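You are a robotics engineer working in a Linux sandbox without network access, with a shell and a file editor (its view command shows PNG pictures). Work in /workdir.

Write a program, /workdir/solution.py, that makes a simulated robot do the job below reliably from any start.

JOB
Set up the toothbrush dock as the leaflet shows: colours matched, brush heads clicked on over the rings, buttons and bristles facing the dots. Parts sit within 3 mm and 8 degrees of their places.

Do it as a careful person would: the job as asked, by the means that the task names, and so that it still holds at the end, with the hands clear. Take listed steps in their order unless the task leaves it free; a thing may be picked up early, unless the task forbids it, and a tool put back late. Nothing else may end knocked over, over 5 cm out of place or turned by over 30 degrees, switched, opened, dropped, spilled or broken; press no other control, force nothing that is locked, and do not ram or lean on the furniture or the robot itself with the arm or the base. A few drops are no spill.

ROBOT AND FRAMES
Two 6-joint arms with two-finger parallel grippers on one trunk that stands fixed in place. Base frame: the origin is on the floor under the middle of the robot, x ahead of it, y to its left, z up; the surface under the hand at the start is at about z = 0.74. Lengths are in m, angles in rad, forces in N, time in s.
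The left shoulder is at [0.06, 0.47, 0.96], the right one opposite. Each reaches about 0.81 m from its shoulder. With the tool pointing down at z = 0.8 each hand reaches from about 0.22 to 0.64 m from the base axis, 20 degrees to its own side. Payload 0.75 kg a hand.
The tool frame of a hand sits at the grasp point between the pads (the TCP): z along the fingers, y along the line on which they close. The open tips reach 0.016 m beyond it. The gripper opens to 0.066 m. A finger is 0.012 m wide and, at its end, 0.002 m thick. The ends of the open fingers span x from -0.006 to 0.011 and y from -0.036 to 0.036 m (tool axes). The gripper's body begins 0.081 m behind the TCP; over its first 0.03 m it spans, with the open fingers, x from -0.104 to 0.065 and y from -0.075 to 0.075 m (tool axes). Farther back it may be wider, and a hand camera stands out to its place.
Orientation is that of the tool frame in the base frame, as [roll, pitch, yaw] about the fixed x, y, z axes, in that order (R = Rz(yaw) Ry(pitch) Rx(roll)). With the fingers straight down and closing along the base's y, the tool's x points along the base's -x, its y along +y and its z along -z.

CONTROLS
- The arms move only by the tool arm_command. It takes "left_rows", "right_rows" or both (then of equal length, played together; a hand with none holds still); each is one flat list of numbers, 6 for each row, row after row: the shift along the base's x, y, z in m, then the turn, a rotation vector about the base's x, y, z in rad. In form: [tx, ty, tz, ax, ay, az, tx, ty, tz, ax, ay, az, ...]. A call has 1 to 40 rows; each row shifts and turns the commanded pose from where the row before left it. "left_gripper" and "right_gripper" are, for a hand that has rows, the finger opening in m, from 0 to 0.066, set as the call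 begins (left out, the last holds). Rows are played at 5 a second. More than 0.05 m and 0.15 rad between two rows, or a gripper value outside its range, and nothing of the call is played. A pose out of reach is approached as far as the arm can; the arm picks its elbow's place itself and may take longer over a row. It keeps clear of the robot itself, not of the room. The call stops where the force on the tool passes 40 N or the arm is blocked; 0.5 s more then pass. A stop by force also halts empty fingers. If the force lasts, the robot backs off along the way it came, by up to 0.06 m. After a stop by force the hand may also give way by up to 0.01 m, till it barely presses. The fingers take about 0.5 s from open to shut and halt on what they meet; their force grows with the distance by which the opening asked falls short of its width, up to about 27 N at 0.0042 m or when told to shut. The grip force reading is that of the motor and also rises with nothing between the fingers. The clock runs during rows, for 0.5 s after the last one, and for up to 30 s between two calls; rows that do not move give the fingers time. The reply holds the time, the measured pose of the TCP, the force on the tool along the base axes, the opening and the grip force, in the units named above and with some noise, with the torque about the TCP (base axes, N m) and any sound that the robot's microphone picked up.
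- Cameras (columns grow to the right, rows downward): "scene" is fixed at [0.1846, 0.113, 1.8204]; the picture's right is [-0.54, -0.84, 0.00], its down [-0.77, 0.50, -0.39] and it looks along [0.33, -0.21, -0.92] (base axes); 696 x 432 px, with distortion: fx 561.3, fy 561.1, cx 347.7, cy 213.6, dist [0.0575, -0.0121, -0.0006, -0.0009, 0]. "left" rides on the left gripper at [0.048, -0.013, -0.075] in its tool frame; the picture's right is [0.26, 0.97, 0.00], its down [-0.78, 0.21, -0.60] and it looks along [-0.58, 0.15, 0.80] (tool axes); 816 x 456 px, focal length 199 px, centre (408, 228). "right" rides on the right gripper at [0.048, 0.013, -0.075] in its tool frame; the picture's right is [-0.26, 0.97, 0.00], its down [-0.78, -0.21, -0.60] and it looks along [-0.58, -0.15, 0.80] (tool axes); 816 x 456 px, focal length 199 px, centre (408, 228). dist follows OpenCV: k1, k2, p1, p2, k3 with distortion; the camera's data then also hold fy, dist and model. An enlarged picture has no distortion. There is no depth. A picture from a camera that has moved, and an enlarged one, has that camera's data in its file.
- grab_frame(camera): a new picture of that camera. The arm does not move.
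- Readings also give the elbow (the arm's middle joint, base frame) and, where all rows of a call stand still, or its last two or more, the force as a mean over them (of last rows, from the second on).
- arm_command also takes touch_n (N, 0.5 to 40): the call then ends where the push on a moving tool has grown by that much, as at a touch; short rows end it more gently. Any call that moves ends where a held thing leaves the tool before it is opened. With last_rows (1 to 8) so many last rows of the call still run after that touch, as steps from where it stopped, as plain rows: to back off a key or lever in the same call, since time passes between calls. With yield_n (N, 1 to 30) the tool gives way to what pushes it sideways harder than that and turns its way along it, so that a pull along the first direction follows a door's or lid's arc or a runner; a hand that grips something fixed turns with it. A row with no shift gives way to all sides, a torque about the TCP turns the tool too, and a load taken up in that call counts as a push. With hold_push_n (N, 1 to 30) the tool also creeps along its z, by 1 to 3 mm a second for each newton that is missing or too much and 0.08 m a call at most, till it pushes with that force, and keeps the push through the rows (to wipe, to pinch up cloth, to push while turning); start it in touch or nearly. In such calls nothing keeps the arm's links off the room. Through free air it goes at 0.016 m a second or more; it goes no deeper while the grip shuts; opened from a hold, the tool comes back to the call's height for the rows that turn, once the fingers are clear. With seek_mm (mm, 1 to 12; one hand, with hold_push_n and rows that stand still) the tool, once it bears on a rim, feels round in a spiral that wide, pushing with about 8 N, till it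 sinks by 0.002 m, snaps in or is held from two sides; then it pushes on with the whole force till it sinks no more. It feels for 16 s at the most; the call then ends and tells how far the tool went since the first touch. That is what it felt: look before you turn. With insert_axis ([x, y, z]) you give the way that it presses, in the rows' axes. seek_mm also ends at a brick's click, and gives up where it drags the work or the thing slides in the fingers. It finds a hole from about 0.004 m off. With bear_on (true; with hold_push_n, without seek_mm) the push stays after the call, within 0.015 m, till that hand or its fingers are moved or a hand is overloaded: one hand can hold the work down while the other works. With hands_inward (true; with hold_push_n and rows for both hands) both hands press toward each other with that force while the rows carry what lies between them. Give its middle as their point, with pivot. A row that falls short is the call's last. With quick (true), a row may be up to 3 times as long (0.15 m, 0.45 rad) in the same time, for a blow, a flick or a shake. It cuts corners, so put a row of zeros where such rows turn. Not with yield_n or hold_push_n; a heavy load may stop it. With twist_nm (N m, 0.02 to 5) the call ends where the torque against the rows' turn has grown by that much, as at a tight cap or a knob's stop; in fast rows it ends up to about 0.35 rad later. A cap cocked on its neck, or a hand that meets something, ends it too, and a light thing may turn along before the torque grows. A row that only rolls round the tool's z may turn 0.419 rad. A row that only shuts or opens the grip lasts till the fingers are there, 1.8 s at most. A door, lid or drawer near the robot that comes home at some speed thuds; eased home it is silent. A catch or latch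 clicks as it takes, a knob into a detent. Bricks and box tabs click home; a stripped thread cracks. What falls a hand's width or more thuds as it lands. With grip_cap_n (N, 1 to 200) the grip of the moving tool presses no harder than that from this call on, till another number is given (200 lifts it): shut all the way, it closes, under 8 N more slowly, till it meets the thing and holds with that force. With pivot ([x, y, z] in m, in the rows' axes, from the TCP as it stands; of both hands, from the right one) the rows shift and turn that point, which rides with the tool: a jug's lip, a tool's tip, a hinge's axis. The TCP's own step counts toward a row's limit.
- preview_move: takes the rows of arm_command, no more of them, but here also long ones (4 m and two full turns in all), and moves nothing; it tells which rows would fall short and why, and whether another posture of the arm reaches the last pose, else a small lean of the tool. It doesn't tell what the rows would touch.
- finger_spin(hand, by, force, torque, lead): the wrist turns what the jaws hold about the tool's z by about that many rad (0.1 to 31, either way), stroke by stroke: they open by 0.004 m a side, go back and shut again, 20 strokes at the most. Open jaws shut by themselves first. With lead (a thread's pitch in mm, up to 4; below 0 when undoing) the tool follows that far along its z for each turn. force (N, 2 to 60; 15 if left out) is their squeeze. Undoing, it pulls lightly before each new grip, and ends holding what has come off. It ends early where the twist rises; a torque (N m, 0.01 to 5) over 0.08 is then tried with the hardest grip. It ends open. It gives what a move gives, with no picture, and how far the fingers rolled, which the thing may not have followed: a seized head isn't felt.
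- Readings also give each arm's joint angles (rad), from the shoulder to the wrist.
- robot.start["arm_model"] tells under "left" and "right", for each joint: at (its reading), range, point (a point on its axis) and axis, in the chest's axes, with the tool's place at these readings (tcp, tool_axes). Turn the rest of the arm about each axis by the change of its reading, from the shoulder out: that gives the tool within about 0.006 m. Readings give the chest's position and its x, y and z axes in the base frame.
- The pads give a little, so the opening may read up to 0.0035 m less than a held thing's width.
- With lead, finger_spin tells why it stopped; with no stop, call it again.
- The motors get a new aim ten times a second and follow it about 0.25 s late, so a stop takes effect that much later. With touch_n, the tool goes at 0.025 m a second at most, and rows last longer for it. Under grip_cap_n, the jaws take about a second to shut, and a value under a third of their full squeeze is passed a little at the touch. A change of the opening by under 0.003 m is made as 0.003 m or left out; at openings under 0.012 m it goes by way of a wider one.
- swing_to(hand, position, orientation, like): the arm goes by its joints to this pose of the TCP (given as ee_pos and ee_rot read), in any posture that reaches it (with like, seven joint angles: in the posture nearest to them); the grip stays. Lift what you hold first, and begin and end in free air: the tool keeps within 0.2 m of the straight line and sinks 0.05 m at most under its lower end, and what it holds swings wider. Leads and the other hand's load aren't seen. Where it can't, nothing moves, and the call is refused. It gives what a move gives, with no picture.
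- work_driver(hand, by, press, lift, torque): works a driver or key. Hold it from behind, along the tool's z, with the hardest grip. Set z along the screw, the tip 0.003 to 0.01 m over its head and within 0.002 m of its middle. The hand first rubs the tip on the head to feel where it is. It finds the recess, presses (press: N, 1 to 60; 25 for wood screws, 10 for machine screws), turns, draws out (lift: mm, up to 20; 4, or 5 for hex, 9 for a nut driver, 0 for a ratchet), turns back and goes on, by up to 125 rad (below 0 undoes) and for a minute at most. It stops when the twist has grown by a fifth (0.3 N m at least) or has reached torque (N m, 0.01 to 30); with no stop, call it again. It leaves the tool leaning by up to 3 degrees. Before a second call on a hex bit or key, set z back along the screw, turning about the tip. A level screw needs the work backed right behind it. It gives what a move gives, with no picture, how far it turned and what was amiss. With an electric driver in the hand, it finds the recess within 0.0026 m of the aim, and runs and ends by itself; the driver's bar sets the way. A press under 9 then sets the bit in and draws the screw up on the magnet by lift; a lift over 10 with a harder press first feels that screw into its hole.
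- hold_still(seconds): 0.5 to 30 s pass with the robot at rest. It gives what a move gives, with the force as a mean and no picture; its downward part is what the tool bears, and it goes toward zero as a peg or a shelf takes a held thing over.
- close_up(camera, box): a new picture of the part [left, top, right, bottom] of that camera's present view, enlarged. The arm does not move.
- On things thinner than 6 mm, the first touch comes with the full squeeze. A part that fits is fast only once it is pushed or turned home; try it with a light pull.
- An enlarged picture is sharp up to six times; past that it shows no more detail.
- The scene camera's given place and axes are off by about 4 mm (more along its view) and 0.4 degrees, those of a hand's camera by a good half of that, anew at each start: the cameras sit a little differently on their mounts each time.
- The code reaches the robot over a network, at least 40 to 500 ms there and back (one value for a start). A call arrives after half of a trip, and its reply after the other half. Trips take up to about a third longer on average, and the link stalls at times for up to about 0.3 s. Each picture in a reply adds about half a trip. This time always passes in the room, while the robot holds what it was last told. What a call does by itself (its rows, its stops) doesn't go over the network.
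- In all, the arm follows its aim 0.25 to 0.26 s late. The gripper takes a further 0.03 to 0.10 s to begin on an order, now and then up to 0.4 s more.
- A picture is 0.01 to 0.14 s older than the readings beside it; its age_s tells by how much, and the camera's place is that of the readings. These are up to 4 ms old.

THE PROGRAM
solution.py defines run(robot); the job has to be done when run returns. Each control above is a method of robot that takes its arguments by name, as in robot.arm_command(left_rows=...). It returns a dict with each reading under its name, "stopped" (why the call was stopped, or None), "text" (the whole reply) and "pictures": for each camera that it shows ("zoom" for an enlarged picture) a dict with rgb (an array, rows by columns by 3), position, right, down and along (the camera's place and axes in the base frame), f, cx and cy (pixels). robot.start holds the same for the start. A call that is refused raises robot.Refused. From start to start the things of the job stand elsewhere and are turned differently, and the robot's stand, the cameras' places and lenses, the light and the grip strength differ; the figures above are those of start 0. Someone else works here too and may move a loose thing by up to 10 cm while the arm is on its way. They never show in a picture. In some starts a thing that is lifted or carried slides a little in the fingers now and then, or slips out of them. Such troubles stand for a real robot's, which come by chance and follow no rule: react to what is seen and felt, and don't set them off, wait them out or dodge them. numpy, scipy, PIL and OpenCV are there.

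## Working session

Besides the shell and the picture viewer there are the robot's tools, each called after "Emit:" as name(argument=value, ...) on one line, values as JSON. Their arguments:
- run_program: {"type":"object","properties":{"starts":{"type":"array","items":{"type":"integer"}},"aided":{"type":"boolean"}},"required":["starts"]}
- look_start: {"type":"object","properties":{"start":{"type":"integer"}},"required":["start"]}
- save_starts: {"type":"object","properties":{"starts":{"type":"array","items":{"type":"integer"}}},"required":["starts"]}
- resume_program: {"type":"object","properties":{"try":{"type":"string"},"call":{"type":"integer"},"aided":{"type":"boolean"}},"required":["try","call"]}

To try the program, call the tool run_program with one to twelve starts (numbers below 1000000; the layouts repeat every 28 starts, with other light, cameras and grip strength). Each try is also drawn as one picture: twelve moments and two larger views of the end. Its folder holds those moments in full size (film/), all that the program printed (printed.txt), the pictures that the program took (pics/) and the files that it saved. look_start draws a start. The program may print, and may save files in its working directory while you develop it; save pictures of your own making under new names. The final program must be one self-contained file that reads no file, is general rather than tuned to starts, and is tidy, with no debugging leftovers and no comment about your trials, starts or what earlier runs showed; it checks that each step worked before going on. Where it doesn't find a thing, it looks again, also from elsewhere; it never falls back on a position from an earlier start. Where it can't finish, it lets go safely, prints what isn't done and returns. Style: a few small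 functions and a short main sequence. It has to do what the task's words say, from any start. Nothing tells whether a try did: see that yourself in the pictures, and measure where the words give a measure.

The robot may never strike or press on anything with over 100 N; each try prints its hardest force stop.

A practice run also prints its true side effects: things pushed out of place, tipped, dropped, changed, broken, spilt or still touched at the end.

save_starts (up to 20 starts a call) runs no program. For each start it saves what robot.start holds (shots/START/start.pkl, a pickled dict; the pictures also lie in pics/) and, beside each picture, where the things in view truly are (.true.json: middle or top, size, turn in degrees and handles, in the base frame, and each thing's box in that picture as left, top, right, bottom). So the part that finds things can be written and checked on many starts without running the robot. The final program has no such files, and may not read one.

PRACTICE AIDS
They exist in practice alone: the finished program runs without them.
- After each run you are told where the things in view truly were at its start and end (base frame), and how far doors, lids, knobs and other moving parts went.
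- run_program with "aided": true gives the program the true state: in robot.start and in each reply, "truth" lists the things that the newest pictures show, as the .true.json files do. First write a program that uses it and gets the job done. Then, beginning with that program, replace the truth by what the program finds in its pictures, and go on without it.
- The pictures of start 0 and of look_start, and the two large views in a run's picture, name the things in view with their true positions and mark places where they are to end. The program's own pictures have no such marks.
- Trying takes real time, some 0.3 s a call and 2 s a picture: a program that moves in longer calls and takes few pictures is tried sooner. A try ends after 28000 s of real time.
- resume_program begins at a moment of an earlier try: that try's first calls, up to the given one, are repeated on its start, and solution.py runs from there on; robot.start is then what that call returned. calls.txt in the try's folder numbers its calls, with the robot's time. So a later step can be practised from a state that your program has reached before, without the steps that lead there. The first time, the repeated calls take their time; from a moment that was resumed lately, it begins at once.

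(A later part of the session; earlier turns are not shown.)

```bash
cd /workdir && wc -l src/*.py xa.py xb.py solution.py && cat solution.py xa.py xb.py && cat src/a_geom.py src/b_shape.py src/c_parts.py
```

```text
   71 src/a_geom.py
  126 src/b_shape.py
  203 src/c_parts.py
  194 src/d_view.py
  168 src/e_arm.py
   76 src/f_world.py
  162 src/g_plan.py
   89 src/h_move.py
  159 src/i_find.py
  177 src/j_work.py
    4 xa.py
   70 xb.py
    9 solution.py
 1508 total
exec(open('/workdir/xa.py').read()); load_src(globals()); exec(open('/workdir/xb.py').read())
def run(robot):
    w=World(Counted(robot)); t=time.time()
    calibrate(w); checkpoint(w,'calib %.0f'%(time.time()-t))
    survey(w); checkpoint(w,'survey %.0f'%(time.time()-t))
    for step in w.steps:
        for seat in sorted(step,key=lambda s:-norm(s.T[:3,3]-w.arms[1].shoulder)):
            fill(w,seat); checkpoint(w,seat.name+' %.0f'%(time.time()-t))
    for a in w.arms: park(w,a)
import sys; sys.path.insert(0,'/workdir')
from dev import *
from x0 import print,tool_R
import pickle,time
# experiment helpers
exec(open('/workdir/fake.py').read())
np.set_printoptions(precision=1,suppress=True,linewidth=170)
N=[0]; NOTES=[]
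class Counted:
    def __init__(s,robot,n=0): s._r,s.n=robot,n; s.start=robot.start; s.Refused=robot.Refused; s.truth={}; s.pics=0
    def __getattr__(s,k):
        f=getattr(s._r,k)
        def g(**a):
            s.n+=1; r=f(**a); s.last=r
            for p in r.get('pictures',{}).values(): p['call']=s.n
            return r
        return g
_vi=View.__init__
def vi(self,picture,*a,**k):
    _vi(self,picture,*a,**k); self.picture=picture; self.white=a[1] if len(a)>1 else (1,1,1)
View.__init__=vi
def keep(view,thing,T,tag):
    N[0]+=1; im=draw(view,[(thing.shape,T)]); cv2.putText(im,tag,(5,448),0,.6,(0,255,255),2); cv2.imwrite('t%03d.jpg'%N[0],im,[1,80])
    pic=dict(view.picture); pic['rgb']=cv2.imencode('.jpg',pic['rgb'],[1,97])[1]
    pickle.dump((pic,view.T,view.white,[(s.tag,B) for s,B in view.blockers],thing.name,T,thing.T),open('t%03d.pkl'%N[0],'wb'))
    print('  t%03d c%d'%(N[0],pic.get('call',0)),tag)
def note(view,thing,T,seen,due,whole,good):
    keep(view,thing,T,'%s %s %d/%d/%d col %.2f z%.1f at %s yaw %.0f tilt %.0f'%(thing.name,'OK' if good else 'no',seen,due,whole,colour_score(view,thing.shape,T),view.f[0]/199.3,T[:3,3]*1e3,yaw_of(T)/DEG,tilt_of(T)/DEG))
_track=track
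def track(view,thing,*a,**k):
    T,share=_track(view,thing,*a,**k)
    keep(view,thing,T,'%s %.2f %s z%.1f'%(thing.name,share,gap(thing.T,T)*1e3,view.f[0]/199.3))
    return T,share
_ti=Thing.__init__
def ti(self,name,shape,*a):
    _ti(self,name,shape,*a); shape.tag=name
Thing.__init__=ti
_fs=finger_shape
def finger_shape(o):
    s=_fs(o); s.tag=o; return s
def load_view(f):
    pic,T,white,bl,name,Tf,T0=pickle.load(open(f,'rb')); pic['rgb']=cv2.imdecode(pic['rgb'],1)
    w=load_view.__dict__.setdefault('w',None) or fake_world(0); load_view.w=w
    th={t.name:t for t in [w.dock]+w.trays+w.parts}
    return View(pic,T,white,[(th[t].shape if isinstance(t,str) else finger_shape(t),B) for t,B in bl if not isinstance(t,str) or t in th]),th[name],Tf,T0
def sound(arm): return [l for l in arm.reply['text'].split('\n') if not l.startswith(('left','right','time','chest'))]
def checkpoint(w,tag=''):
    r=w.robot; objs=[w.dock]+w.trays+w.parts+w.arms; idx=lambda o:None if o is None else objs.index(o)
    st={'things':[(t.place,idx(t.carrier),getattr(t,'facing',0)) for t in objs[:-2]],'white':[w.white[a] for a in w.arms],'stands':[(t.name,t.place) for t in w.stands],
      'seats':[idx(s.part) for st in w.steps for s in st],'surveying':w.surveying,
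      'arms':[{k:(v if k!='load' else idx(v)) for k,v in a.__dict__.items() if k not in('robot',)} for a in w.arms]}
    for a in st['arms']: a['reply']={k:v for k,v in a['reply'].items() if k!='pictures'}; a['lens']={'f':a['lens']['f'],'rgb':np.zeros(a['lens']['rgb'].shape,bool)[:,:,:0]}
    pickle.dump(st,open('ck%03d.pkl'%r.n,'wb')); print('== checkpoint',r.n,tag)
def restore(robot,run,n):
    import glob as G
    st=pickle.load(open(G.glob(f'/workdir/runs/{run}*/ck{n:03d}.pkl')[0],'rb')); w=fake_world(27); w.robot=Counted(robot,n) if robot else None
    objs=[w.dock]+w.trays+w.parts+w.arms; ob=lambda i:None if i is None else objs[i]
    for t,(T,c,f) in zip(objs,st['things']): t.place,t.carrier,t.facing=T,ob(c),f
    for s,i in zip([s for x in w.steps for s in x],st['seats']): s.part=ob(i)
    w.white=dict(zip(w.arms,st['white'])); w.surveying=st['surveying']; w.stands=[]
    for name,T in st['stands']: t=Thing(name,stand_shape(*STANDS[name.split()[0]])); t.put(T); w.stands.append(t)
    for a,d in zip(w.arms,st['arms']):
        a.__dict__.update(d); a.robot=w.robot; a.load=ob(d['load'])
    return w
LOG=[]
_send=Arm.send
def send(self,aims,*a,**k):
    try: _send(self,aims,*a,**k)
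    finally:
        r=self.reply; LOG.append((self.side,self.joints(aims[-1]),self.read.copy(),np.r_[r[self.side+'_wrist_force'],r[self.side+'_wrist_torque']],self.shoulder,self.offset.copy(),len(aims))); pickle.dump(LOG,open('log.pkl','wb'))
        if sound(self) or r['stopped']: print('  !! c%d'%self.robot.n,self.side,sound(self),r['stopped'])
Arm.send=send
def which_start(robot):
    return int(os.path.basename(os.getcwd()).split('start')[-1]) if 'start' in os.getcwd() else None
import cv2
import numpy as np
from scipy.ndimage import gaussian_filter1d
from scipy.optimize import least_squares
from scipy.spatial import ConvexHull
from scipy.spatial.transform import Rotation

MM = 1e-3
DEG = np.pi / 180
UP = np.array([0.0, 0.0, 1.0])
TABLE = 0.74


# ---------------------------------------------------------------- poses

def pose(p=(0, 0, 0), turn=(0, 0, 0)):
    """4x4 pose from a position and a rotation vector or matrix."""
    T = np.eye(4)
    turn = np.asarray(turn, float)
    T[:3, :3] = turn if turn.ndim == 2 else cv2.Rodrigues(turn)[0]
    T[:3, 3] = p
    return T


def inv(T):
    return pose(-T[:3, :3].T @ T[:3, 3], T[:3, :3].T)


def apply(T, P):
    return np.asarray(P, float) @ T[:3, :3].T + T[:3, 3]


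def rotvec(R):
    return Rotation.from_matrix(R[:3, :3]).as_rotvec()


def gap(A, B):
    """Shift and turn (base axes) that lead from pose A to pose B."""
    return np.r_[B[:3, 3] - A[:3, 3], rotvec(B[:3, :3] @ A[:3, :3].T)]


def moved(T, step):
    return pose(T[:3, 3] + step[:3], pose(turn=step[3:])[:3, :3] @ T[:3, :3])


def shifted(T, shift):
    return pose(shift) @ T


def upright(p, yaw=0.0):
    return pose(p, UP * yaw)


def yaw_of(T):
    return np.arctan2(T[1, 0] - T[0, 1], T[0, 0] + T[1, 1])


def tilt_of(T):
    return np.arccos(np.clip(T[2, 2], -1, 1))


def wrap(a):
    return (a + np.pi) % (2 * np.pi) - np.pi


def unit(v):
    return v / np.maximum(np.linalg.norm(v, axis=-1, keepdims=True), 1e-12)


def norm(v):
    return np.linalg.norm(v, axis=-1)


# ---------------------------------------------------------------- shapes

def section(level, at, angle):
    """Points of a rounded rectangle (z, half x, half y, corner radius; mm) with these outward normals."""
    z, a, b, r = level if len(level) == 4 else (level[0],) + (level[1],) * 3
    c, s = np.cos(angle), np.sin(angle)
    return np.c_[at[0] + (a - r) * np.sign(c) + r * c, at[1] + (b - r) * np.sign(s) + r * s, z + 0 * c] * MM


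def circle(radius, z, n=6, at=(0, 0)):
    angle = (np.arange(n) + 0.2) * 2 * np.pi / n
    return list(np.c_[at[0] + radius * np.cos(angle), at[1] + radius * np.sin(angle), np.full(n, z)])


class Shape:
    """A part as its picture edges and as the convex solids that hide things. Sizes are given in mm.

    Each edge has a kind: what lies on its inner side (a colour, 'light', 'dark' or 'any')."""
    FACETS = np.arange(16) * np.pi / 8 + 1e-6
    AROUND = np.arange(360) * DEG + 1e-6

    def __init__(self):
        self.curves, self.walls, self.solids, self.blocks, self.corners, self.marks = [], [], [], [], [], []

    def line(self, kind, a, b, out, step=2.0):
        a, b = np.array(a) * MM, np.array(b) * MM
        n = max(2, int(norm(b - a) / MM / step))
        P = a + (b - a) * ((np.arange(n) + 0.5) / n)[:, None]
        self.curves.append((kind, P, np.tile(unit(b - a), (n, 1)), np.tile(out, (n, 1)), 0))

    def rim(self, kind, level, at=(0, 0), end=0, frame=None, step=2.0):
        """A closed edge; at a top or bottom end (1, -1) it only counts where it is part of the outline."""
        ring = section(level, at, np.r_[self.AROUND, 1e-6])
        way = np.r_[0, np.cumsum(norm(np.diff(ring, axis=0)))]
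        n = max(20, int(way[-1] / MM / step))
        s = (np.arange(n) + 0.5) / n * way[-1]
        P = np.array([np.interp(s, way, ring[:, i]) for i in range(3)]).T
        angle = np.interp(s, way, np.arange(361) * DEG)
        out = np.c_[np.cos(angle), np.sin(angle), 0 * angle]
        along = np.cross(UP, out)
        if frame is not None:
            P, along, out = apply(frame, P), along @ frame[:3, :3].T, out @ frame[:3, :3].T
        self.curves.append((kind, P, along, out, end))

    def body(self, kind, levels, at=(0, 0), step=2.0):
        """A stack of frusta; their outlines count as edges unless kind is None."""
        for low, high in zip(levels, levels[1:]):
            A, B = section(low, at, self.FACETS), section(high, at, self.FACETS)
            N = self.wall_normals(A, B, self.FACETS)
            self.solids.append((np.r_[N, [UP, -UP]], np.r_[(N * A).sum(1), B[0, 2], -A[0, 2]]))
            half = (np.maximum(A.max(0), B.max(0)) - np.r_[at, 0] * MM)[:2]
            self.blocks.append([*np.multiply(at, MM), *half, max(low[-1], high[-1]) * MM, A[0, 2], B[0, 2]])
            if kind:
                A, B = section(low, at, self.AROUND), section(high, at, self.AROUND)
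                self.walls.append((kind, A, B, self.wall_normals(A, B, self.AROUND), step))

    def hull(self, corners):
        self.corners.append(np.array(corners) * MM)
        planes = np.unique(ConvexHull(self.corners[-1]).equations.round(7), axis=0)
        self.solids.append((planes[:, :3], -planes[:, 3]))

    def mark(self, kind, inside, outside):
        """Points that show this colour from all sides, and points around that should not."""
        for points, weight in ((inside, 1), (outside, -0.8)):
            self.marks += [(kind, np.array(p) * MM, weight / len(points)) for p in points]

    def distance(self, P):
        """How far points (own frame) lie outside the solids."""
        found = np.full(P.shape[:-1], np.inf)
        for x, y, a, b, r, low, high in self.blocks:
            u, v = np.abs(P[..., 0] - x) - (a - r), np.abs(P[..., 1] - y) - (b - r)
            side = np.hypot(np.maximum(u, 0), np.maximum(v, 0)) - r
            end = np.maximum(low - P[..., 2], P[..., 2] - high)
            found = np.minimum(found, np.hypot(np.maximum(side, 0), np.maximum(end, 0)) + np.minimum(np.maximum(side, end), 0))
        return found

    def points(self, margin=0.0):
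        """Points all round the solids."""
        return np.concatenate([section(np.array([z, a + margin, b + margin, r + margin]) / MM, (x / MM, y / MM), self.FACETS)
                               for x, y, a, b, r, low, high in self.blocks for z in (low - margin, high + margin)])

    @property
    def middle(self):
        return UP * max(block[6] for block in self.blocks) / 2

    def balls(self):
        """Spheres (x, y, z, radius) that fill the solids."""
        found = []
        for x, y, a, b, _, low, high in self.blocks:
            r = max(a, b)
            inset = min(r, (high - low) / 2)
            found += [(x, y, z, r) for z in np.linspace(low + inset, high - inset, 1 + int((high - low) / max(r, 0.008)))]
        return np.array(found)

    @staticmethod
    def wall_normals(A, B, angle):
        return unit(np.cross(np.c_[-np.sin(angle), np.cos(angle), 0 * angle], B - A))

    def edges(self, eye):
        """Kinds, points, tangents and outward directions of the edges seen from eye (own frame)."""
        found = []
        for kind, P, along, out, end in self.curves:
            keep = ((eye - P) * out).sum(1) * (eye - P)[:, 2] * end <= 0
            found.append((kind, P[keep], along[keep], out[keep] + end * UP))
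        for kind, A, B, N, step in self.walls:
            facing = ((eye - A) * N).sum(1) > 0
            for i in np.flatnonzero(facing != np.roll(facing, 1)):
                n = max(2, int(norm(B[i] - A[i]) / MM / step))
                P = A[i] + (B[i] - A[i]) * ((np.arange(n) + 0.5) / n)[:, None]
                found.append((kind, P, np.tile(unit(B[i] - A[i]), (n, 1)), np.tile(N[i], (n, 1))))
        kinds = np.concatenate([np.full(len(f[1]), f[0], "U8") for f in found])
        P, along, out = (np.concatenate([f[i] for f in found]) for i in (1, 2, 3))
        keep = ~self.hides(eye, P, -0.35 * MM)
        return kinds[keep], P[keep], along[keep], out[keep]

    def hides(self, eye, P, margin):
        """Which points lie behind the solids, grown by margin, as seen from eye (own frame)."""
        hidden = np.zeros(len(P), bool)
        for N, d in self.solids:
            rate = (P - eye) @ N.T
            t = (d + margin - N @ eye) / np.where(np.abs(rate) < 1e-12, 1e-12, rate)
            enter = np.where(rate < 0, t, 0).max(1)
            hidden |= enter < np.minimum(np.where(rate >= 0, t, 1).min(1), 1)
        return hidden


# ---------------------------------------------------------------- the parts

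TINTS = {"teal": (-0.5, 0.27), "pink": (0.27, -0.06), "blue": (-0.17, 0.48), "yellow": (0.12, -0.85),
         "green": (-0.2, -0.18), "orange": (0.36, -0.62), "sky": (-0.45, 0.45)}
TINTS = {name: np.array(value) for name, value in TINTS.items()}
SOCKETS = {"teal": -86, "pink": -42, "blue": 2, "yellow": 46}
STANDS = {"handle": (18, 16, 11, 12), "head": (1, 1, 1, 14)}
DOCK_FLOOR, TRAY_FLOOR = 22 * MM, 5 * MM


def dock_shape():
    s = Shape()
    s.rim("light", (19.1, 148, 44, 20.4), end=1, step=4)
    s.rim("light", (4.3, 148, 44, 20.4), end=-1, step=4)
    s.body(None, [(4, 148, 44, 20.4), (19, 148, 44, 20.4), (21.5, 145, 41, 18)])
    for colour, x in SOCKETS.items():
        s.rim(colour, (22, 6), (x, -26), step=1.2)
        s.mark(colour, circle(2, 22, 3, (x, -26)), circle(14, 22, 4, (x, -26)))
        s.rim("dark", (40.8, 13.5, 11.5, 8.1), (x, 6))
        s.rim("light", (41.4, 17.1, 15.1, 11.6), (x, 6))
        s.body(None, [(22, 17.1, 15.1, 11.6), (41, 17.1, 15.1, 11.6)], (x, 6))
    for at, top, inner, outer in (((-126, 6), 35.7, 10.4, 13.8), ((110, 0), 29.5, 25.5, 28.9)):
        s.rim("dark", (top - 0.7, inner), at)
        s.rim("light", (top, outer), at)
        s.body(None, [(22, outer), (top - 0.5, outer)], at)
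    return s


def handle_shape(colour):
    s, face = Shape(), pose(turn=(np.pi / 2, 0, 0))
    s.body(colour, [(0, 13, 11, 8), (118.7, 13, 11, 8)])
    s.body(colour, [(119.7, 10.1), (125.8, 8.8)], step=1)
    s.body("any", [(125.8, 5.05), (133.1, 5.05)], step=0.7)
    s.body("any", [(134.5, 1.87), (148.2, 1.87)], step=0.7)
    s.rim(colour, (1, 13, 11, 8), end=-1)
    s.rim("any", (118.7, 13, 11, 8))
    s.rim("any", (125.8, 8.8), step=1.3)
    s.rim("any", (125.8, 5.05), end=-1, step=1)
    s.rim("any", (133.1, 5.05), step=1)
    s.rim("light", (11.36, 5.64, 25.7, 5.63), (0, 78.2), frame=face)
    s.rim("dark", (12.3, 3.64), (0, 94.3), frame=face, step=1.2)
    s.mark(colour, circle(7, 20, 2) + circle(7, 45, 3) + circle(7, 112, 3) + [(0, 0, 8), (0, 0, 120)],
           circle(26, 60, 4) + [(0, 0, -20), (0, 0, 150)])
    return s


def ring_shape(colour):
    s = Shape()
    s.body(colour, [(0.4, 8.75), (7.5, 8.75)], step=0.8)
    s.rim(colour, (0.4, 8.75), end=-1, step=0.8)
    s.rim(colour, (7.5, 8.75), end=1, step=0.8)
    s.rim("any", (7.3, 5.3), step=1)
    s.mark(colour, circle(7, 5), circle(18, 4))
    return s


def head_shape():
    s = Shape()
    s.body("any", [(0, 6.95), (16, 7), (26, 6.33), (36.2, 3.7), (58, 3.1)], step=1)
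    s.rim("any", (0, 6.95), end=-1, step=0.7)
    s.body("any", [(58, 5.2, 2.4, 2), (78, 5.2, 2.4, 2)], step=1)
    s.rim("any", (78, 5.2, 2.4, 2), step=0.8)
    s.body("sky", [(58.5, 4.5, 4.3, 1), (77, 4.5, 4.3, 1)], (0, -6.7), step=1)
    s.rim("sky", (58.5, 4.5, 4.3, 1), (0, -6.7), end=-1, step=0.7)
    s.rim("sky", (77, 4.5, 4.3, 1), (0, -6.7), end=1, step=0.7)
    s.mark("sky", [(0, -6, z) for z in (62, 69, 75)], circle(18, 69, 4) + [(0, -6, 45)])
    return s


def timer_shape():
    s = Shape()
    for low, high in ((0.5, 10), (69.8, 79.5)):
        s.body("orange", [(low, 10), (high, 10)], step=1)
        s.rim("orange", (low, 10), end=-1, step=1)
        s.rim("orange", (high, 10), end=1, step=1)
    s.body(None, [(10, 8.5), (69.8, 8.5)])
    s.mark("orange", circle(5, 5, 3) + circle(5, 75, 3) + [(0, 0, 17), (0, 0, 23)],
           circle(22, 5, 3) + circle(22, 75, 3) + [(0, 0, 57), (0, 0, 63)])
    return s


def beaker_shape():
    s = Shape()
    s.body("green", [(0, 25), (82, 25)])
    s.rim("green", (0, 25), end=-1)
    s.rim("green", (82, 25), end=1)
    s.rim("any", (82, 22.2), end=1)
    s.mark("green", circle(19, 6) + circle(19, 76), circle(40, 6) + circle(40, 76))
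    return s


def tray_shape():
    s = Shape()
    s.rim("dark", (10, 105, 130, 12), end=1, step=5)
    s.rim("dark", (0, 105, 130, 12), end=-1, step=5)
    for at, a, b in (((103, 0), 2, 130), ((-103, 0), 2, 130), ((0, 128), 105, 2), ((0, -128), 105, 2)):
        s.body(None, [(0, a, b, 1), (10, a, b, 1)], at)
    border = np.array([(x, y, 0) for x in (-1, -0.4, 0.4, 1) for y in (-1, -0.4, 0.4, 1) if max(abs(x), abs(y)) == 1])
    s.mark("shade", border * [95, 120, 0], border * [117, 142, 0])
    return s


def stand_shape(a, b, r, height):
    s = Shape()
    s.body(None, [(0, a, b, r), (height, a, b, r)])
    return s


def finger_shape(opening):
    """Both fingers in the tool's frame."""
    s = Shape()
    for side in (-1, 1):
        def place(points):
            return [(x, side * (opening / MM / 2 + out), z) for x, out, z in points]
        s.line("dark", *place([(-1.9, 0, 15.5), (-20.9, 5, -40)]), (-1, 0, 0), step=1.5)
        s.line("dark", *place([(-1.9, 0, 15.5), (8.1, 0, 15.5)]), (0, 0, 1), step=0.7)
        s.line("dark", *place([(8.1, 1, 15.5), (17.3, 21, -30)]), (1, side, 0), step=1.5)
        s.hull(place([(x, out, 15.5) for x in (-1.9, 8.1) for out in (0, 1.5)]
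                     + [(-25, 6.5, -54), (-25, 25, -54), (-20, 23, -36), (19, 5, -38), (19, 23, -36)]))
        s.hull(place([(x, out, z) for x, z in ((19, -38), (26, -46), (26, -56), (18, -82), (-18, -82), (-25, -54))
                      for out in (6, 26)]))
    return s


FINGER_BALLS = np.array([(x, out, z, r) for xs, out, z, r in (
    ((-1, 3, 7), 1, 14.5, 1), ((-2.5, 3, 7.5), 2.3, 8, 2.2), ((-4.5, 2, 7.5), 4.5, 0, 3.5), ((-6, 1, 8), 7.5, -10, 5),
    ((-8, 8.5), 10.5, -22, 7), ((-11, 10), 14, -36, 9), ((-14, 1, 16), 16, -51, 10), ((-7, 7), 17, -66, 11))
    for x in xs]) * MM
BODY_BALLS = np.array([(x, y, -87, 17) for x in (-10, 10) for y in range(-63, 64, 21)]
                      + [(0, 0, -118, 36), (0, 0, -155, 40), (0, 0, -200, 45), (-50, 0, -115, 30), (-80, 0, -110, 35),
                         (48, 13, -87, 20), (48, -13, -87, 20)]) * MM


def hand_balls(opening):
    """Spheres (x, y, z, radius) that fill the gripper."""
    finger = FINGER_BALLS + [0, opening / 2, 0, 0]
    return np.r_[finger, finger * [1, -1, 1, 1], BODY_BALLS]


def standing(turns, span=2 * np.pi):
    return [upright(0 * UP, span * k / turns) for k in range(turns)]


def lying(radius, rolls=(0,), turns=36):
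    return [T @ pose(UP * radius * MM, (np.pi / 2, 0, 0)) @ pose(turn=UP * roll * DEG) for T in standing(turns) for roll in rolls]


class Thing:
    """Something on the table, with the stances in which it may rest.

    Its pose T is None while unknown, and follows what carries it."""

    def __init__(self, name, shape, stances=()):
        self.name, self.shape, self.stances = name, shape, stances
        self.kind, self.carrier, self.place = name.split()[-1], None, None

    @property
    def T(self):
        if self.carrier is None:
            return self.place
        return None if self.carrier.T is None else self.carrier.T @ self.place

    def put(self, T, carrier=None):
        self.carrier, self.place = carrier, T if carrier is None else inv(carrier.T) @ T


class Part(Thing):
    """A thing to be seated. grips lists (height, width, turns about its axis in degrees) for the fingers."""

    def __init__(self, name, shape, stances, grips, pad=6, squeeze=200, keyed=False):
        super().__init__(name, shape, stances)
        self.grips, self.pad, self.squeeze, self.keyed = grips, pad * MM, squeeze, keyed
        self.failed = []


class Seat:
    """A place on a base for one of some parts, reached by an insertion of this depth that gets tight at entry."""

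    def __init__(self, name, base, at, depth, parts, entry=None):
        self.name, self.base, self.at, self.depth, self.parts = name, base, pose(np.array(at) * MM), depth * MM, parts
        self.entry, self.part = (entry or depth) * MM, None

    @property
    def T(self):
        return self.at if self.base is None else self.base.T @ self.at


def leaflet_steps(dock):
    """The seats, grouped by the leaflet's steps."""
    any_turn, once = range(0, 360, 15), standing(1)
    handle_grips = [(z, 26, (90, 270)) for z in (106, 80, 58)] + [(z, 22, (0, 180)) for z in (110, 74, 56)]
    handles = {c: Part(c + " handle", handle_shape(c), once + lying(11), handle_grips, keyed=True) for c in SOCKETS}
    rings = {c: Part(c + " ring", ring_shape(c), once, [(4, 17.5, any_turn)], pad=12) for c in SOCKETS}
    heads = [Part("head", head_shape(), standing(8) + lying(7, (90, 270)), [(12, 14, any_turn)], pad=9, keyed=True)
             for _ in SOCKETS]
    beaker = Part("beaker", beaker_shape(), once + lying(25), [(z, 50, any_turn) for z in (68, 50)], squeeze=10)
    timer = Part("timer", timer_shape(), once + lying(10), [(74, 20, any_turn)], pad=8)
    return [[Seat(c + " handle", dock, (x, 6, 22), 20, [handles[c]]) for c, x in SOCKETS.items()],
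            [Seat(c + " ring", handles[c], (0, 0, 125.8), 23.2, [rings[c]], entry=8.5) for c in SOCKETS],
            [Seat(c + " brush head", handles[c], (0, 0, 133.8), 15.2, heads) for c in SOCKETS],
            [Seat("beaker", dock, (110, 0, 22), 8, [beaker]), Seat("timer", dock, (-126, 6, 22), 14, [timer])]]
```

```bash
cd /workdir && cat src/d_view.py src/e_arm.py src/f_world.py
```

```text
# ---------------------------------------------------------------- pictures

def tint(rgb):
    """Colour without its brightness: red against green, and blue against both."""
    r, g, b = np.moveaxis(np.log(np.asarray(rgb, np.float32) + 12), -1, 0)
    return np.stack([(r - g) * 0.707, (b - (r + g) / 2) * 0.816], -1)


def sample(image, uv):
    """Values of an image at an array (rows x columns x 2) of pixel places."""
    uv = uv.astype(np.float32)
    return cv2.remap(image, uv[..., 0], uv[..., 1], cv2.INTER_LINEAR, borderMode=cv2.BORDER_REPLICATE)


class View:
    """A picture with the pose of its camera and the shapes that may stand in the way."""

    def __init__(self, picture, T, white=(1, 1, 1), blockers=()):
        self.rgb = picture["rgb"].astype(np.float32) / np.float32(white)
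        self.f = np.array([picture["f"], picture.get("fy", picture["f"])])
        self.centre = np.array([picture["cx"], picture["cy"]]) - 0.5
        if "dist" in picture:
            K = np.array([[self.f[0], 0, self.centre[0]], [0, self.f[1], self.centre[1]], [0, 0, 1]])
            self.rgb = cv2.undistort(self.rgb, K, np.array(picture["dist"], float))
        self.size = np.array(self.rgb.shape[1::-1])
        self.T, self.blockers = T, list(blockers)
        self.soft = cv2.GaussianBlur(self.rgb, (0, 0), 0.8)
        self.tint, self.planes = tint(self.soft), {}

    @property
    def eye(self):
        return self.T[:3, 3]

    def project(self, P):
        q = apply(inv(self.T), P)
        return q[..., :2] / np.maximum(q[..., 2:], 1e-3) * self.f + self.centre

    def ray(self, uv):
        q = (np.asarray(uv, float) - self.centre) / self.f
        return unit(np.concatenate([q, np.ones(q.shape[:-1] + (1,))], -1)) @ self.T[:3, :3].T

    def at_height(self, uv, z):
        d = self.ray(uv)
        return self.eye + d * ((z - self.eye[2]) / np.minimum(d[..., 2:], -1e-3))

    def shows(self, P, border=3, skip=None):
        uv = self.project(P)
        seen = ((uv > border) & (uv < self.size - 1 - border)).all(-1)
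        for shape, T in self.blockers:
            if shape is not skip:
                seen &= ~shape.hides(apply(inv(T), self.eye), apply(inv(T), P), 0.8 * MM)
        return seen

    def plane(self, kind):
        """An image that is high where the picture looks like this kind."""
        if kind not in self.planes:
            if kind == "any":
                value = np.log(self.soft + 12)
            elif kind in ("light", "dark"):
                value = np.log(self.soft.mean(2) + 12) * (-1.5 if kind == "dark" else 1.5)
            elif kind == "shade":
                level = np.log(self.soft.mean(2) + 12)
                value = np.clip((np.percentile(level[:len(level) // 2], 60) - level) / 0.5, 0, 0.9)
            else:
                hue = unit(TINTS[kind])
                along, across = self.tint @ hue, np.abs(self.tint @ [-hue[1], hue[0]])
                value = np.clip((along - 1.6 * across) / norm(TINTS[kind]), 0, 0.9)
            self.planes[kind] = value.astype(np.float32)
        return self.planes[kind]

    def outline(self, shape, T):
        """The edges of a shape at pose T that this picture should show, with pixels and normals."""
        kinds, P, along, out = shape.edges(apply(inv(T), self.eye))
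        W = apply(T, P)
        uv = self.project(W)
        tangent = unit(self.project(apply(T, P + 0.1 * MM * along)) - uv)
        normal = tangent @ np.array([[0, 1], [-1, 0]])
        normal *= np.sign((normal * (self.project(apply(T, P + 0.1 * MM * out)) - uv)).sum(1))[:, None]
        keep = self.shows(W, skip=shape)
        return kinds[keep], P[keep], uv[keep], normal[keep]

    def contrast(self, kinds, uv, normal, width):
        """How well each place (edges x trials x 2) looks like its edge."""
        score = np.zeros(uv.shape[:2], np.float32)
        for kind in set(kinds):
            rows = kinds == kind
            off = normal[rows, None] * width
            step, change = (sample(self.plane(k), uv[rows] - off) - sample(self.plane(k), uv[rows] + off) for k in (kind, "any"))
            score[rows] = norm(change) if kind == "any" else step + (kind in TINTS) * np.clip(step, 0, 0.05) * 8 * norm(change)
        return score

    def seek_edges(self, kinds, uv, normal, reach):
        """For each edge point, how far along its normal the picture has that edge, and whether it does."""
        s = np.arange(-reach - 4, reach + 4.1, 0.5)
        places = uv[:, None] + normal[:, None] * s[:, None]
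        score = self.contrast(kinds, places, normal, 1.5)
        rows = np.arange(len(uv))
        best = (np.minimum(score, 0.5 + 0.1 * score) * np.exp(-0.5 * (s / reach) ** 2) * (np.abs(s) <= reach)).argmax(1)
        best = np.clip(best, 8, len(s) - 9)
        side = normal[:, None, ::-1] * [1, -1]
        profile = sum(sample(self.rgb, places + k * side) for k in (-1, 0, 1))
        colour = unit(profile[rows, best + 5] - profile[rows, best - 5])
        slope = gaussian_filter1d((profile * colour[:, None]).sum(2), 1.8, axis=1, order=1)
        near = best[:, None] + np.arange(-5, 6)
        peak = near[rows, slope[rows[:, None], near].argmax(1)]
        a, b, c = (slope[rows, peak + k] for k in (-1, 0, 1))
        sub = np.clip(0.5 * (a - c) / np.minimum(a - 2 * b + c, -1e-6), -1, 1)
        return s[peak] + 0.5 * sub, (score[rows, best] > 0.09) & (np.abs(peak - best) < 5)


def best_shift(view, shape, T, reach):
    """The pose T, moved across the view by up to reach pixels to where its outline matches best."""
    kinds, P, uv, normal = view.outline(shape, T)
    if len(P) < 8:
        return T
    every = slice(None, None, 1 + len(P) // 160)
    step = max(1.5, reach / 24)
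    grid = np.stack(np.meshgrid(*[np.arange(-reach, reach + 0.1, step)] * 2), -1).reshape(-1, 2)
    score = view.contrast(kinds[every], uv[every, None] + grid, normal[every], max(2.0, step))
    weight = np.array([1.0 if k in TINTS else 0.4 for k in kinds[every]])
    score = weight @ np.clip(score, -0.1, 0.5) / weight.sum() * (1 - 0.15 * (norm(grid) / reach) ** 2)
    middle = apply(T, P.mean(0))
    ray = view.ray(view.project(middle) + grid[score.argmax()])
    return shifted(T, view.eye + ray * norm(middle - view.eye) - middle)


def fit(view, shape, T, spread, reach=(6, 4, 3, 2, 2), prior=None):
    """Refine the pose T of a shape on its edges in a view.

    spread is how far (m, rad; base axes) it may differ from prior. Returns the pose and the share of edges found."""
    prior = T if prior is None else prior
    stiff = 1 / np.asarray(spread, float)
    share = 0.0
    for r in reach:
        kinds, P, uv, normal = view.outline(shape, T)
        if len(P) < 8:
            return T, 0.0
        miss, ok = view.seek_edges(kinds, uv, normal, r)
        slopes = [((view.project(apply(moved(T, d), P)) - uv) * normal).sum(1) for d in np.eye(6) * 1e-5]
        J, miss = np.array(slopes).T[ok] / 1e-5, miss[ok]
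        step = np.zeros(6)
        for scale in np.geomspace(r, max(0.4, r / 5), 6):
            w = 0.5 / (1 + ((miss - J @ step) / scale) ** 2) ** 2
            step = np.linalg.solve((J.T * w) @ J + np.diag(stiff ** 2), (J.T * w) @ miss + stiff ** 2 * gap(T, prior))
        T = moved(T, step)
        share = (np.abs(miss - J @ step) < 1.0).sum() / len(P)
    return T, share


def support(view, shape, T):
    """How many edge points of a shape the picture shows where they belong, and how many it should show."""
    kinds, _, uv, normal = view.outline(shape, T)
    if len(uv) == 0:
        return np.zeros(2, int)
    miss, ok = view.seek_edges(kinds, uv, normal, 2)
    return np.array([(ok & (np.abs(miss) < 1)).sum(), len(uv)])


def colour_score(view, shape, T):
    """How well the colours match the marks of a shape, up to 0.9."""
    total = sum(weight * sample(view.plane(kind), view.project(apply(T, p))[None, None])[0, 0] for kind, p, weight in shape.marks)
    return total / len({kind for kind, _, _ in shape.marks})


def proposals(view, shape, stances, known, count):
    """The poses on the table, near the camera, at which the colours of a wide view suit a thing best."""
    cell = 3 * MM
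    xs, ys = (view.eye[i] + np.arange(-130, 131) * cell for i in (0, 1))
    grid = np.stack(np.meshgrid(xs, ys, 0, indexing="ij"), -1)[:, :, 0]
    free, levels = np.ones(view.size[::-1], np.float32), {}
    for points in known:
        cv2.fillConvexPoly(free, cv2.convexHull(np.clip(view.project(points), -2000, 3000).astype(np.int32)), 0)
    free[[0, -1]] = free[:, [0, -1]] = 0

    def level(kind, z):
        if (kind, z) not in levels:
            levels[kind, z] = sample(view.plane(kind) * free, view.project(grid + UP * (TABLE + (z + 1) * cell)))
        return levels[kind, z]

    scores = np.zeros((len(stances),) + grid.shape[:2], np.float32)
    for score, stance in zip(scores, stances):
        for kind, p, weight in shape.marks:
            x, y, z = np.rint(apply(stance, p) / cell).astype(int)
            score += weight * np.roll(level(kind, z), (-x, -y), (0, 1))
    best = scores.max(0) / len({kind for kind, _, _ in shape.marks})
    best[(norm(grid[..., :2] - view.eye[:2]) > 0.33) | (grid[..., 0] > 0.8) | (grid[..., 0] < 0.22)] = 0
    found = []
    while len(found) < count and best.max() > 0.14:
        i, j = np.unravel_index(best.argmax(), best.shape)
        found.append(shifted(stances[scores[:, i, j].argmax()], grid[i, j] + UP * TABLE))
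        best[norm(grid - grid[i, j]) < 0.03] = 0
    return found


# ---------------------------------------------------------------- arms

UPPER_ARM, FOREARM, HAND = np.array([0.06, 0.0, 0.3]), 0.3, 0.1998
TOOL_AXES = np.array([[0, 0, 1], [0, 1, 0], [-1, 0, 0]], float)
JOINT_LOW = np.array([-3.05, -1.81, 0.04, -3.05, 0.0, -3.05])
JOINT_HIGH = np.array([3.05, 1.22, 3.1, 3.05, 2.19, 3.05])
STIFFNESS = np.array([200, 290, 350, 70, 200, 70])
JOINT_STEP = np.array([0.06, 0.06, 0.07, 0.11, 0.11, 0.13])
OPEN = 0.066


def about(axis, angle):
    """Rotation matrices about the x, y or z axis (0, 1, 2)."""
    R = np.zeros(np.shape(angle) + (3, 3))
    i, j = (axis + 1) % 3, (axis + 2) % 3
    R[..., axis, axis] = 1
    R[..., i, i] = R[..., j, j] = np.cos(angle)
    R[..., j, i], R[..., i, j] = np.sin(angle), -np.sin(angle)
    return R


def forward(shoulder, q):
    """Tool poses for joint angles (... x 6)."""
    q = np.moveaxis(np.asarray(q, float), -1, 0)
    upper = about(2, q[0]) @ about(1, q[1])
    fore = upper @ about(1, q[2] - np.pi / 2)
    T = np.zeros(q.shape[1:] + (4, 4))
    T[..., :3, :3] = fore @ about(0, q[3]) @ about(1, q[4]) @ about(0, q[5]) @ TOOL_AXES
    T[..., :3, 3] = shoulder + upper @ UPPER_ARM + FOREARM * fore[..., 0] + HAND * T[..., :3, 2]
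    T[..., 3, 3] = 1
    return T


def backward(shoulder, T):
    """Joint angles for tool poses; out of reach the elbow comes out straight."""
    w = T[..., :3, 3] - HAND * T[..., :3, 2] - shoulder
    a, d, crook = norm(UPPER_ARM), norm(w), np.arctan2(UPPER_ARM[0], UPPER_ARM[2])
    elbow = np.arccos(np.clip((d ** 2 - a ** 2 - FOREARM ** 2) / (2 * a * FOREARM), -1, 1))
    lean = np.arccos(w[..., 2] / d) - np.arctan2(FOREARM * np.sin(elbow), a + FOREARM * np.cos(elbow))
    q = [np.arctan2(w[..., 1], w[..., 0]), lean - crook, elbow + crook]
    M = np.swapaxes(about(2, q[0]) @ about(1, q[1] + q[2] - np.pi / 2), -1, -2) @ T[..., :3, :3] @ TOOL_AXES.T
    return np.stack(q + [np.arctan2(M[..., 1, 0], -M[..., 2, 0]), np.arccos(np.clip(M[..., 0, 0], -1, 1)),
                         np.arctan2(M[..., 0, 1], M[..., 0, 2])], -1)


def jacobian(shoulder, q, point=(0, 0, 0)):
    """How a point of the tool shifts, and the tool turns, with each joint."""
    T = forward(shoulder, q + np.r_[np.zeros((1, 6)), np.eye(6) * 1e-5]) @ pose(point)
    return np.array([gap(T[0], B) for B in T[1:]]).T / 1e-5


def friction(q):
    """For each joint: how far its aim must be set off against gravity, and its dead band to either side."""
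    elbow = UPPER_ARM[0] * np.cos(q[1]) + UPPER_ARM[2] * np.sin(q[1])
    fore = FOREARM * np.sin(q[1] + q[2])
    hand = 0.09 * (np.sin(q[1] + q[2]) * np.cos(q[4]) + np.cos(q[1] + q[2]) * np.sin(q[4]) * np.cos(q[3]))
    on_elbow = 9.8 * fore + 6.4 * hand
    on_shoulder = 17.2 * elbow + on_elbow
    sag = np.array([0, -3.7 * on_shoulder, -3.0 * on_elbow, 0, 0, 0])
    return sag * 1e-3, np.array([2.0, 7 + 2.1 * on_shoulder, 3.2 * on_elbow, 1.5, 1.5, 1.5]) * 1e-3


def camera_pose(picture):
    axes = np.array([picture["right"], picture["down"], picture["along"]], float).T
    return pose(picture["position"], Rotation.from_matrix(axes).as_matrix())


class Retry(Exception):
    """A step did not work out; look again and plan anew."""


class Lost(Retry):
    """A thing is not where it was."""

    def __init__(self, thing, T):
        super().__init__("the " + thing.name + " is not where it was")
        self.thing, self.near = thing, T[:3, 3]


class Failure(Exception):
    """The job cannot be carried on."""


class Arm:
    """One arm, driven by its joints' true angles: the readings plus the offsets that the camera has shown."""

    def __init__(self, robot, side):
        self.robot, self.side = robot, side
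        start = robot.start
        self.shoulder = np.add(start["chest position"], np.array(start["arm_model"][side]["point"][1]) @ start["chest axes"])
        self.offset, self.slack = np.zeros(6), np.zeros(6)
        self.load = None
        self.take(start)
        self.aim = self.aim_for(self.read, self.slack)
        self.mount = self.given_mount = inv(self.T) @ camera_pose(start["pictures"][side])
        self.lens = start["pictures"][side]

    def take(self, reply):
        read = pose(reply[self.side + "_ee_pos"], Rotation.from_euler("xyz", reply[self.side + "_ee_rot"]).as_matrix())
        self.read, self.width = backward(self.shoulder, read), reply[self.side + "_grip_width"]
        self.reply = reply

    @property
    def q(self):
        return self.read + self.offset

    @property
    def T(self):
        """The tool's pose."""
        return forward(self.shoulder, self.q)

    def joints(self, T):
        return backward(self.shoulder, T)

    def aim_for(self, read, slack):
        return forward(self.shoulder, read + friction(read)[0] + slack)

    def send(self, aims, opening=None, **options):
        """Plays the rows that lead from the present aim through these."""
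        rows = []
        for aim in aims:
            step = gap(self.aim, aim)
            n = int(max(norm(step[:3]) / 0.049, norm(step[3:]) / 0.148)) + 1
            rows, self.aim = rows + [step / n] * n, aim
        if opening is not None:
            options[self.side + "_gripper"] = float(np.clip(opening, 0, OPEN))
        for i in range(0, len(rows), 40):
            self.take(self.robot.arm_command(**{self.side + "_rows": np.ravel(rows[i:i + 40]).tolist()}, **options))
            if self.reply["stopped"]:
                self.aim = forward(self.shoulder, self.read)
                raise Retry(self.reply["stopped"])

    def grip(self, opening, squeeze=200):
        self.send([self.aim], opening, grip_cap_n=squeeze)

    def follow(self, path, opening=None, extra=0, touching=False):
        """Moves through a list of joint angles, one a row, with the aims set ahead by the joints' friction.

        What is then still missing is put down to friction, unless the tool may be touching something."""
        begin, read, slack, aims = self.read, self.read, self.slack, []
        for q in path:
            step = q - self.offset - read
            slack = np.where(np.abs(step) > 4e-4, np.sign(step) * friction(read + step)[1], slack)
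            if not aims and len(path) > 1 and not touching:
                aims.append(self.aim_for(read, slack))
            read = read + step
            aims.append(self.aim_for(read, slack + extra))
        self.send(aims, opening)
        band = friction(self.read)[1]
        went = (np.abs(self.read - begin) > 4e-3) & (np.abs(slack) > 0.99 * friction(read)[1]) & (slack * (self.read - begin) > 0)
        self.slack = np.where(went, np.sign(slack) * band, np.clip(slack + read - self.read, -band, band))
        if not touching:
            self.aim = self.aim_for(self.read, self.slack)

    def line(self, start, goal, step):
        """Joint angles along a straight line of the tool."""
        way = gap(start, goal)
        n = int(max(norm(way[:3]) / step, norm(way[3:]) / (5 * step))) + 1
        return self.joints(np.array([moved(start, way * (k + 1) / n) for k in range(n)]))

    def glide(self, goal, step=0.012, **options):
        self.follow(self.line(self.T, goal, step), **options)

    def yielding(self, point, force):
        """How far the soft joints give way to a force that the tool puts on this point."""
        return jacobian(self.shoulder, self.q, apply(inv(self.T), point))[:3].T @ force / STIFFNESS


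# ---------------------------------------------------------------- what stands where

FAR, HIGH = 0.67, TABLE + 0.165


def white_of(rgb):
    """The colour cast of the brightest pixels that are not clipped."""
    pixels = rgb.reshape(-1, 3).astype(float)
    pixels = pixels[pixels.max(1) < 250]
    cast = np.median(pixels[pixels.min(1) >= np.percentile(pixels.min(1), 85)], 0)
    return cast / cast.mean()


class World:
    """The arms and all that is known about the things on the table."""

    def __init__(self, robot):
        self.robot = robot
        self.arms = [Arm(robot, side) for side in ("left", "right")]
        self.white = {arm: white_of(arm.lens["rgb"]) for arm in self.arms}
        self.dock = Thing("dock", dock_shape(), standing(120))
        self.trays = [Thing("tray", tray_shape(), standing(45, np.pi)) for _ in range(2)]
        self.steps = leaflet_steps(self.dock)
        self.parts = list(dict.fromkeys(part for step in self.steps for seat in step for part in seat.parts))
        self.stands, self.surveying = [], True

    @property
    def things(self):
        return [thing for thing in [self.dock] + self.trays + self.stands + self.parts if thing.T is not None]

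    def obstacles(self, skip=None):
        return [(thing.shape, thing.T) for thing in self.things if thing is not skip]

    def look(self, arm, around=None):
        """A view from an arm's camera: all of it, or enlarged so that it just holds these points."""
        size, zoom = np.array(arm.lens["rgb"].shape[1::-1]), 1
        if around is not None:
            q = apply(inv(arm.T @ arm.mount), around)
            uv = np.clip(q[:, :2] / np.maximum(q[:, 2:], 0.01) * arm.lens["f"] + size / 2, 0, size)
            zoom = min(6, (size / (np.ptp(uv, axis=0) + 16)).min())
        if zoom < 1.2:
            picture = self.robot.grab_frame(camera=arm.side)["pictures"][arm.side]
        else:
            half = size / zoom / 2
            middle = np.clip((uv.min(0) + uv.max(0)) / 2, half, size - half)
            box = [int(x) for x in (*(middle - half), *(middle + half))]
            picture = self.robot.close_up(camera=arm.side, box=box)["pictures"]["zoom"]
        arm.read = arm.joints(camera_pose(picture) @ inv(arm.given_mount))
        return View(picture, arm.T @ arm.mount, self.white[arm], self.obstacles() + [(finger_shape(arm.width), arm.T)])

    def floor(self, P):
        """The height of the table, tray or dock under these points."""
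        height = np.full(np.shape(P)[:-1], TABLE)
        for thing, half, top in [(tray, (0.105, 0.13), TRAY_FLOOR) for tray in self.trays] + [(self.dock, (0.146, 0.042), DOCK_FLOOR)]:
            if thing.T is not None:
                height[(np.abs(apply(inv(thing.T), P)[..., :2]) < half).all(-1)] = TABLE + top
        return height

    def unseen(self, P, radii):
        """How far spheres reach in where something may stand unseen: behind or beside the work, or low in a survey."""
        height = P[..., 2] - TABLE
        behind = P[..., 0] + radii - (FAR + 0.3 * height)
        edge = max([tray.T[1, 3] + 0.13 for tray in self.trays if tray.T is not None] + [0.36])
        beside = np.minimum(np.minimum(P[..., 1] + radii - edge, P[..., 0] + radii - 0.5), 0.15 - height + radii)
        low = (HIGH - P[..., 2] + radii) * self.surveying
        return np.maximum(np.maximum(behind, beside), np.maximum(low, 0)).max(-1)

    def free_spots(self, part):
        """Places on the bare table or a tray with room around them."""
        P = np.stack(np.meshgrid(np.arange(0.34, 0.63, 0.035), np.arange(-0.35, 0.36, 0.035), TABLE), -1).reshape(-1, 3)
        P[:, 2] = self.floor(P)
        P = P[P[:, 2] < TABLE + DOCK_FLOOR / 2]
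        room = clearance(P[:, None] + UP * 0.008, np.zeros(1), self.obstacles(skip=part), 0.06)
        return [Seat("spot", None, p / MM, 4, [part]) for p in P[room > part.shape.balls()[:, 3].max() + 0.022]]
```

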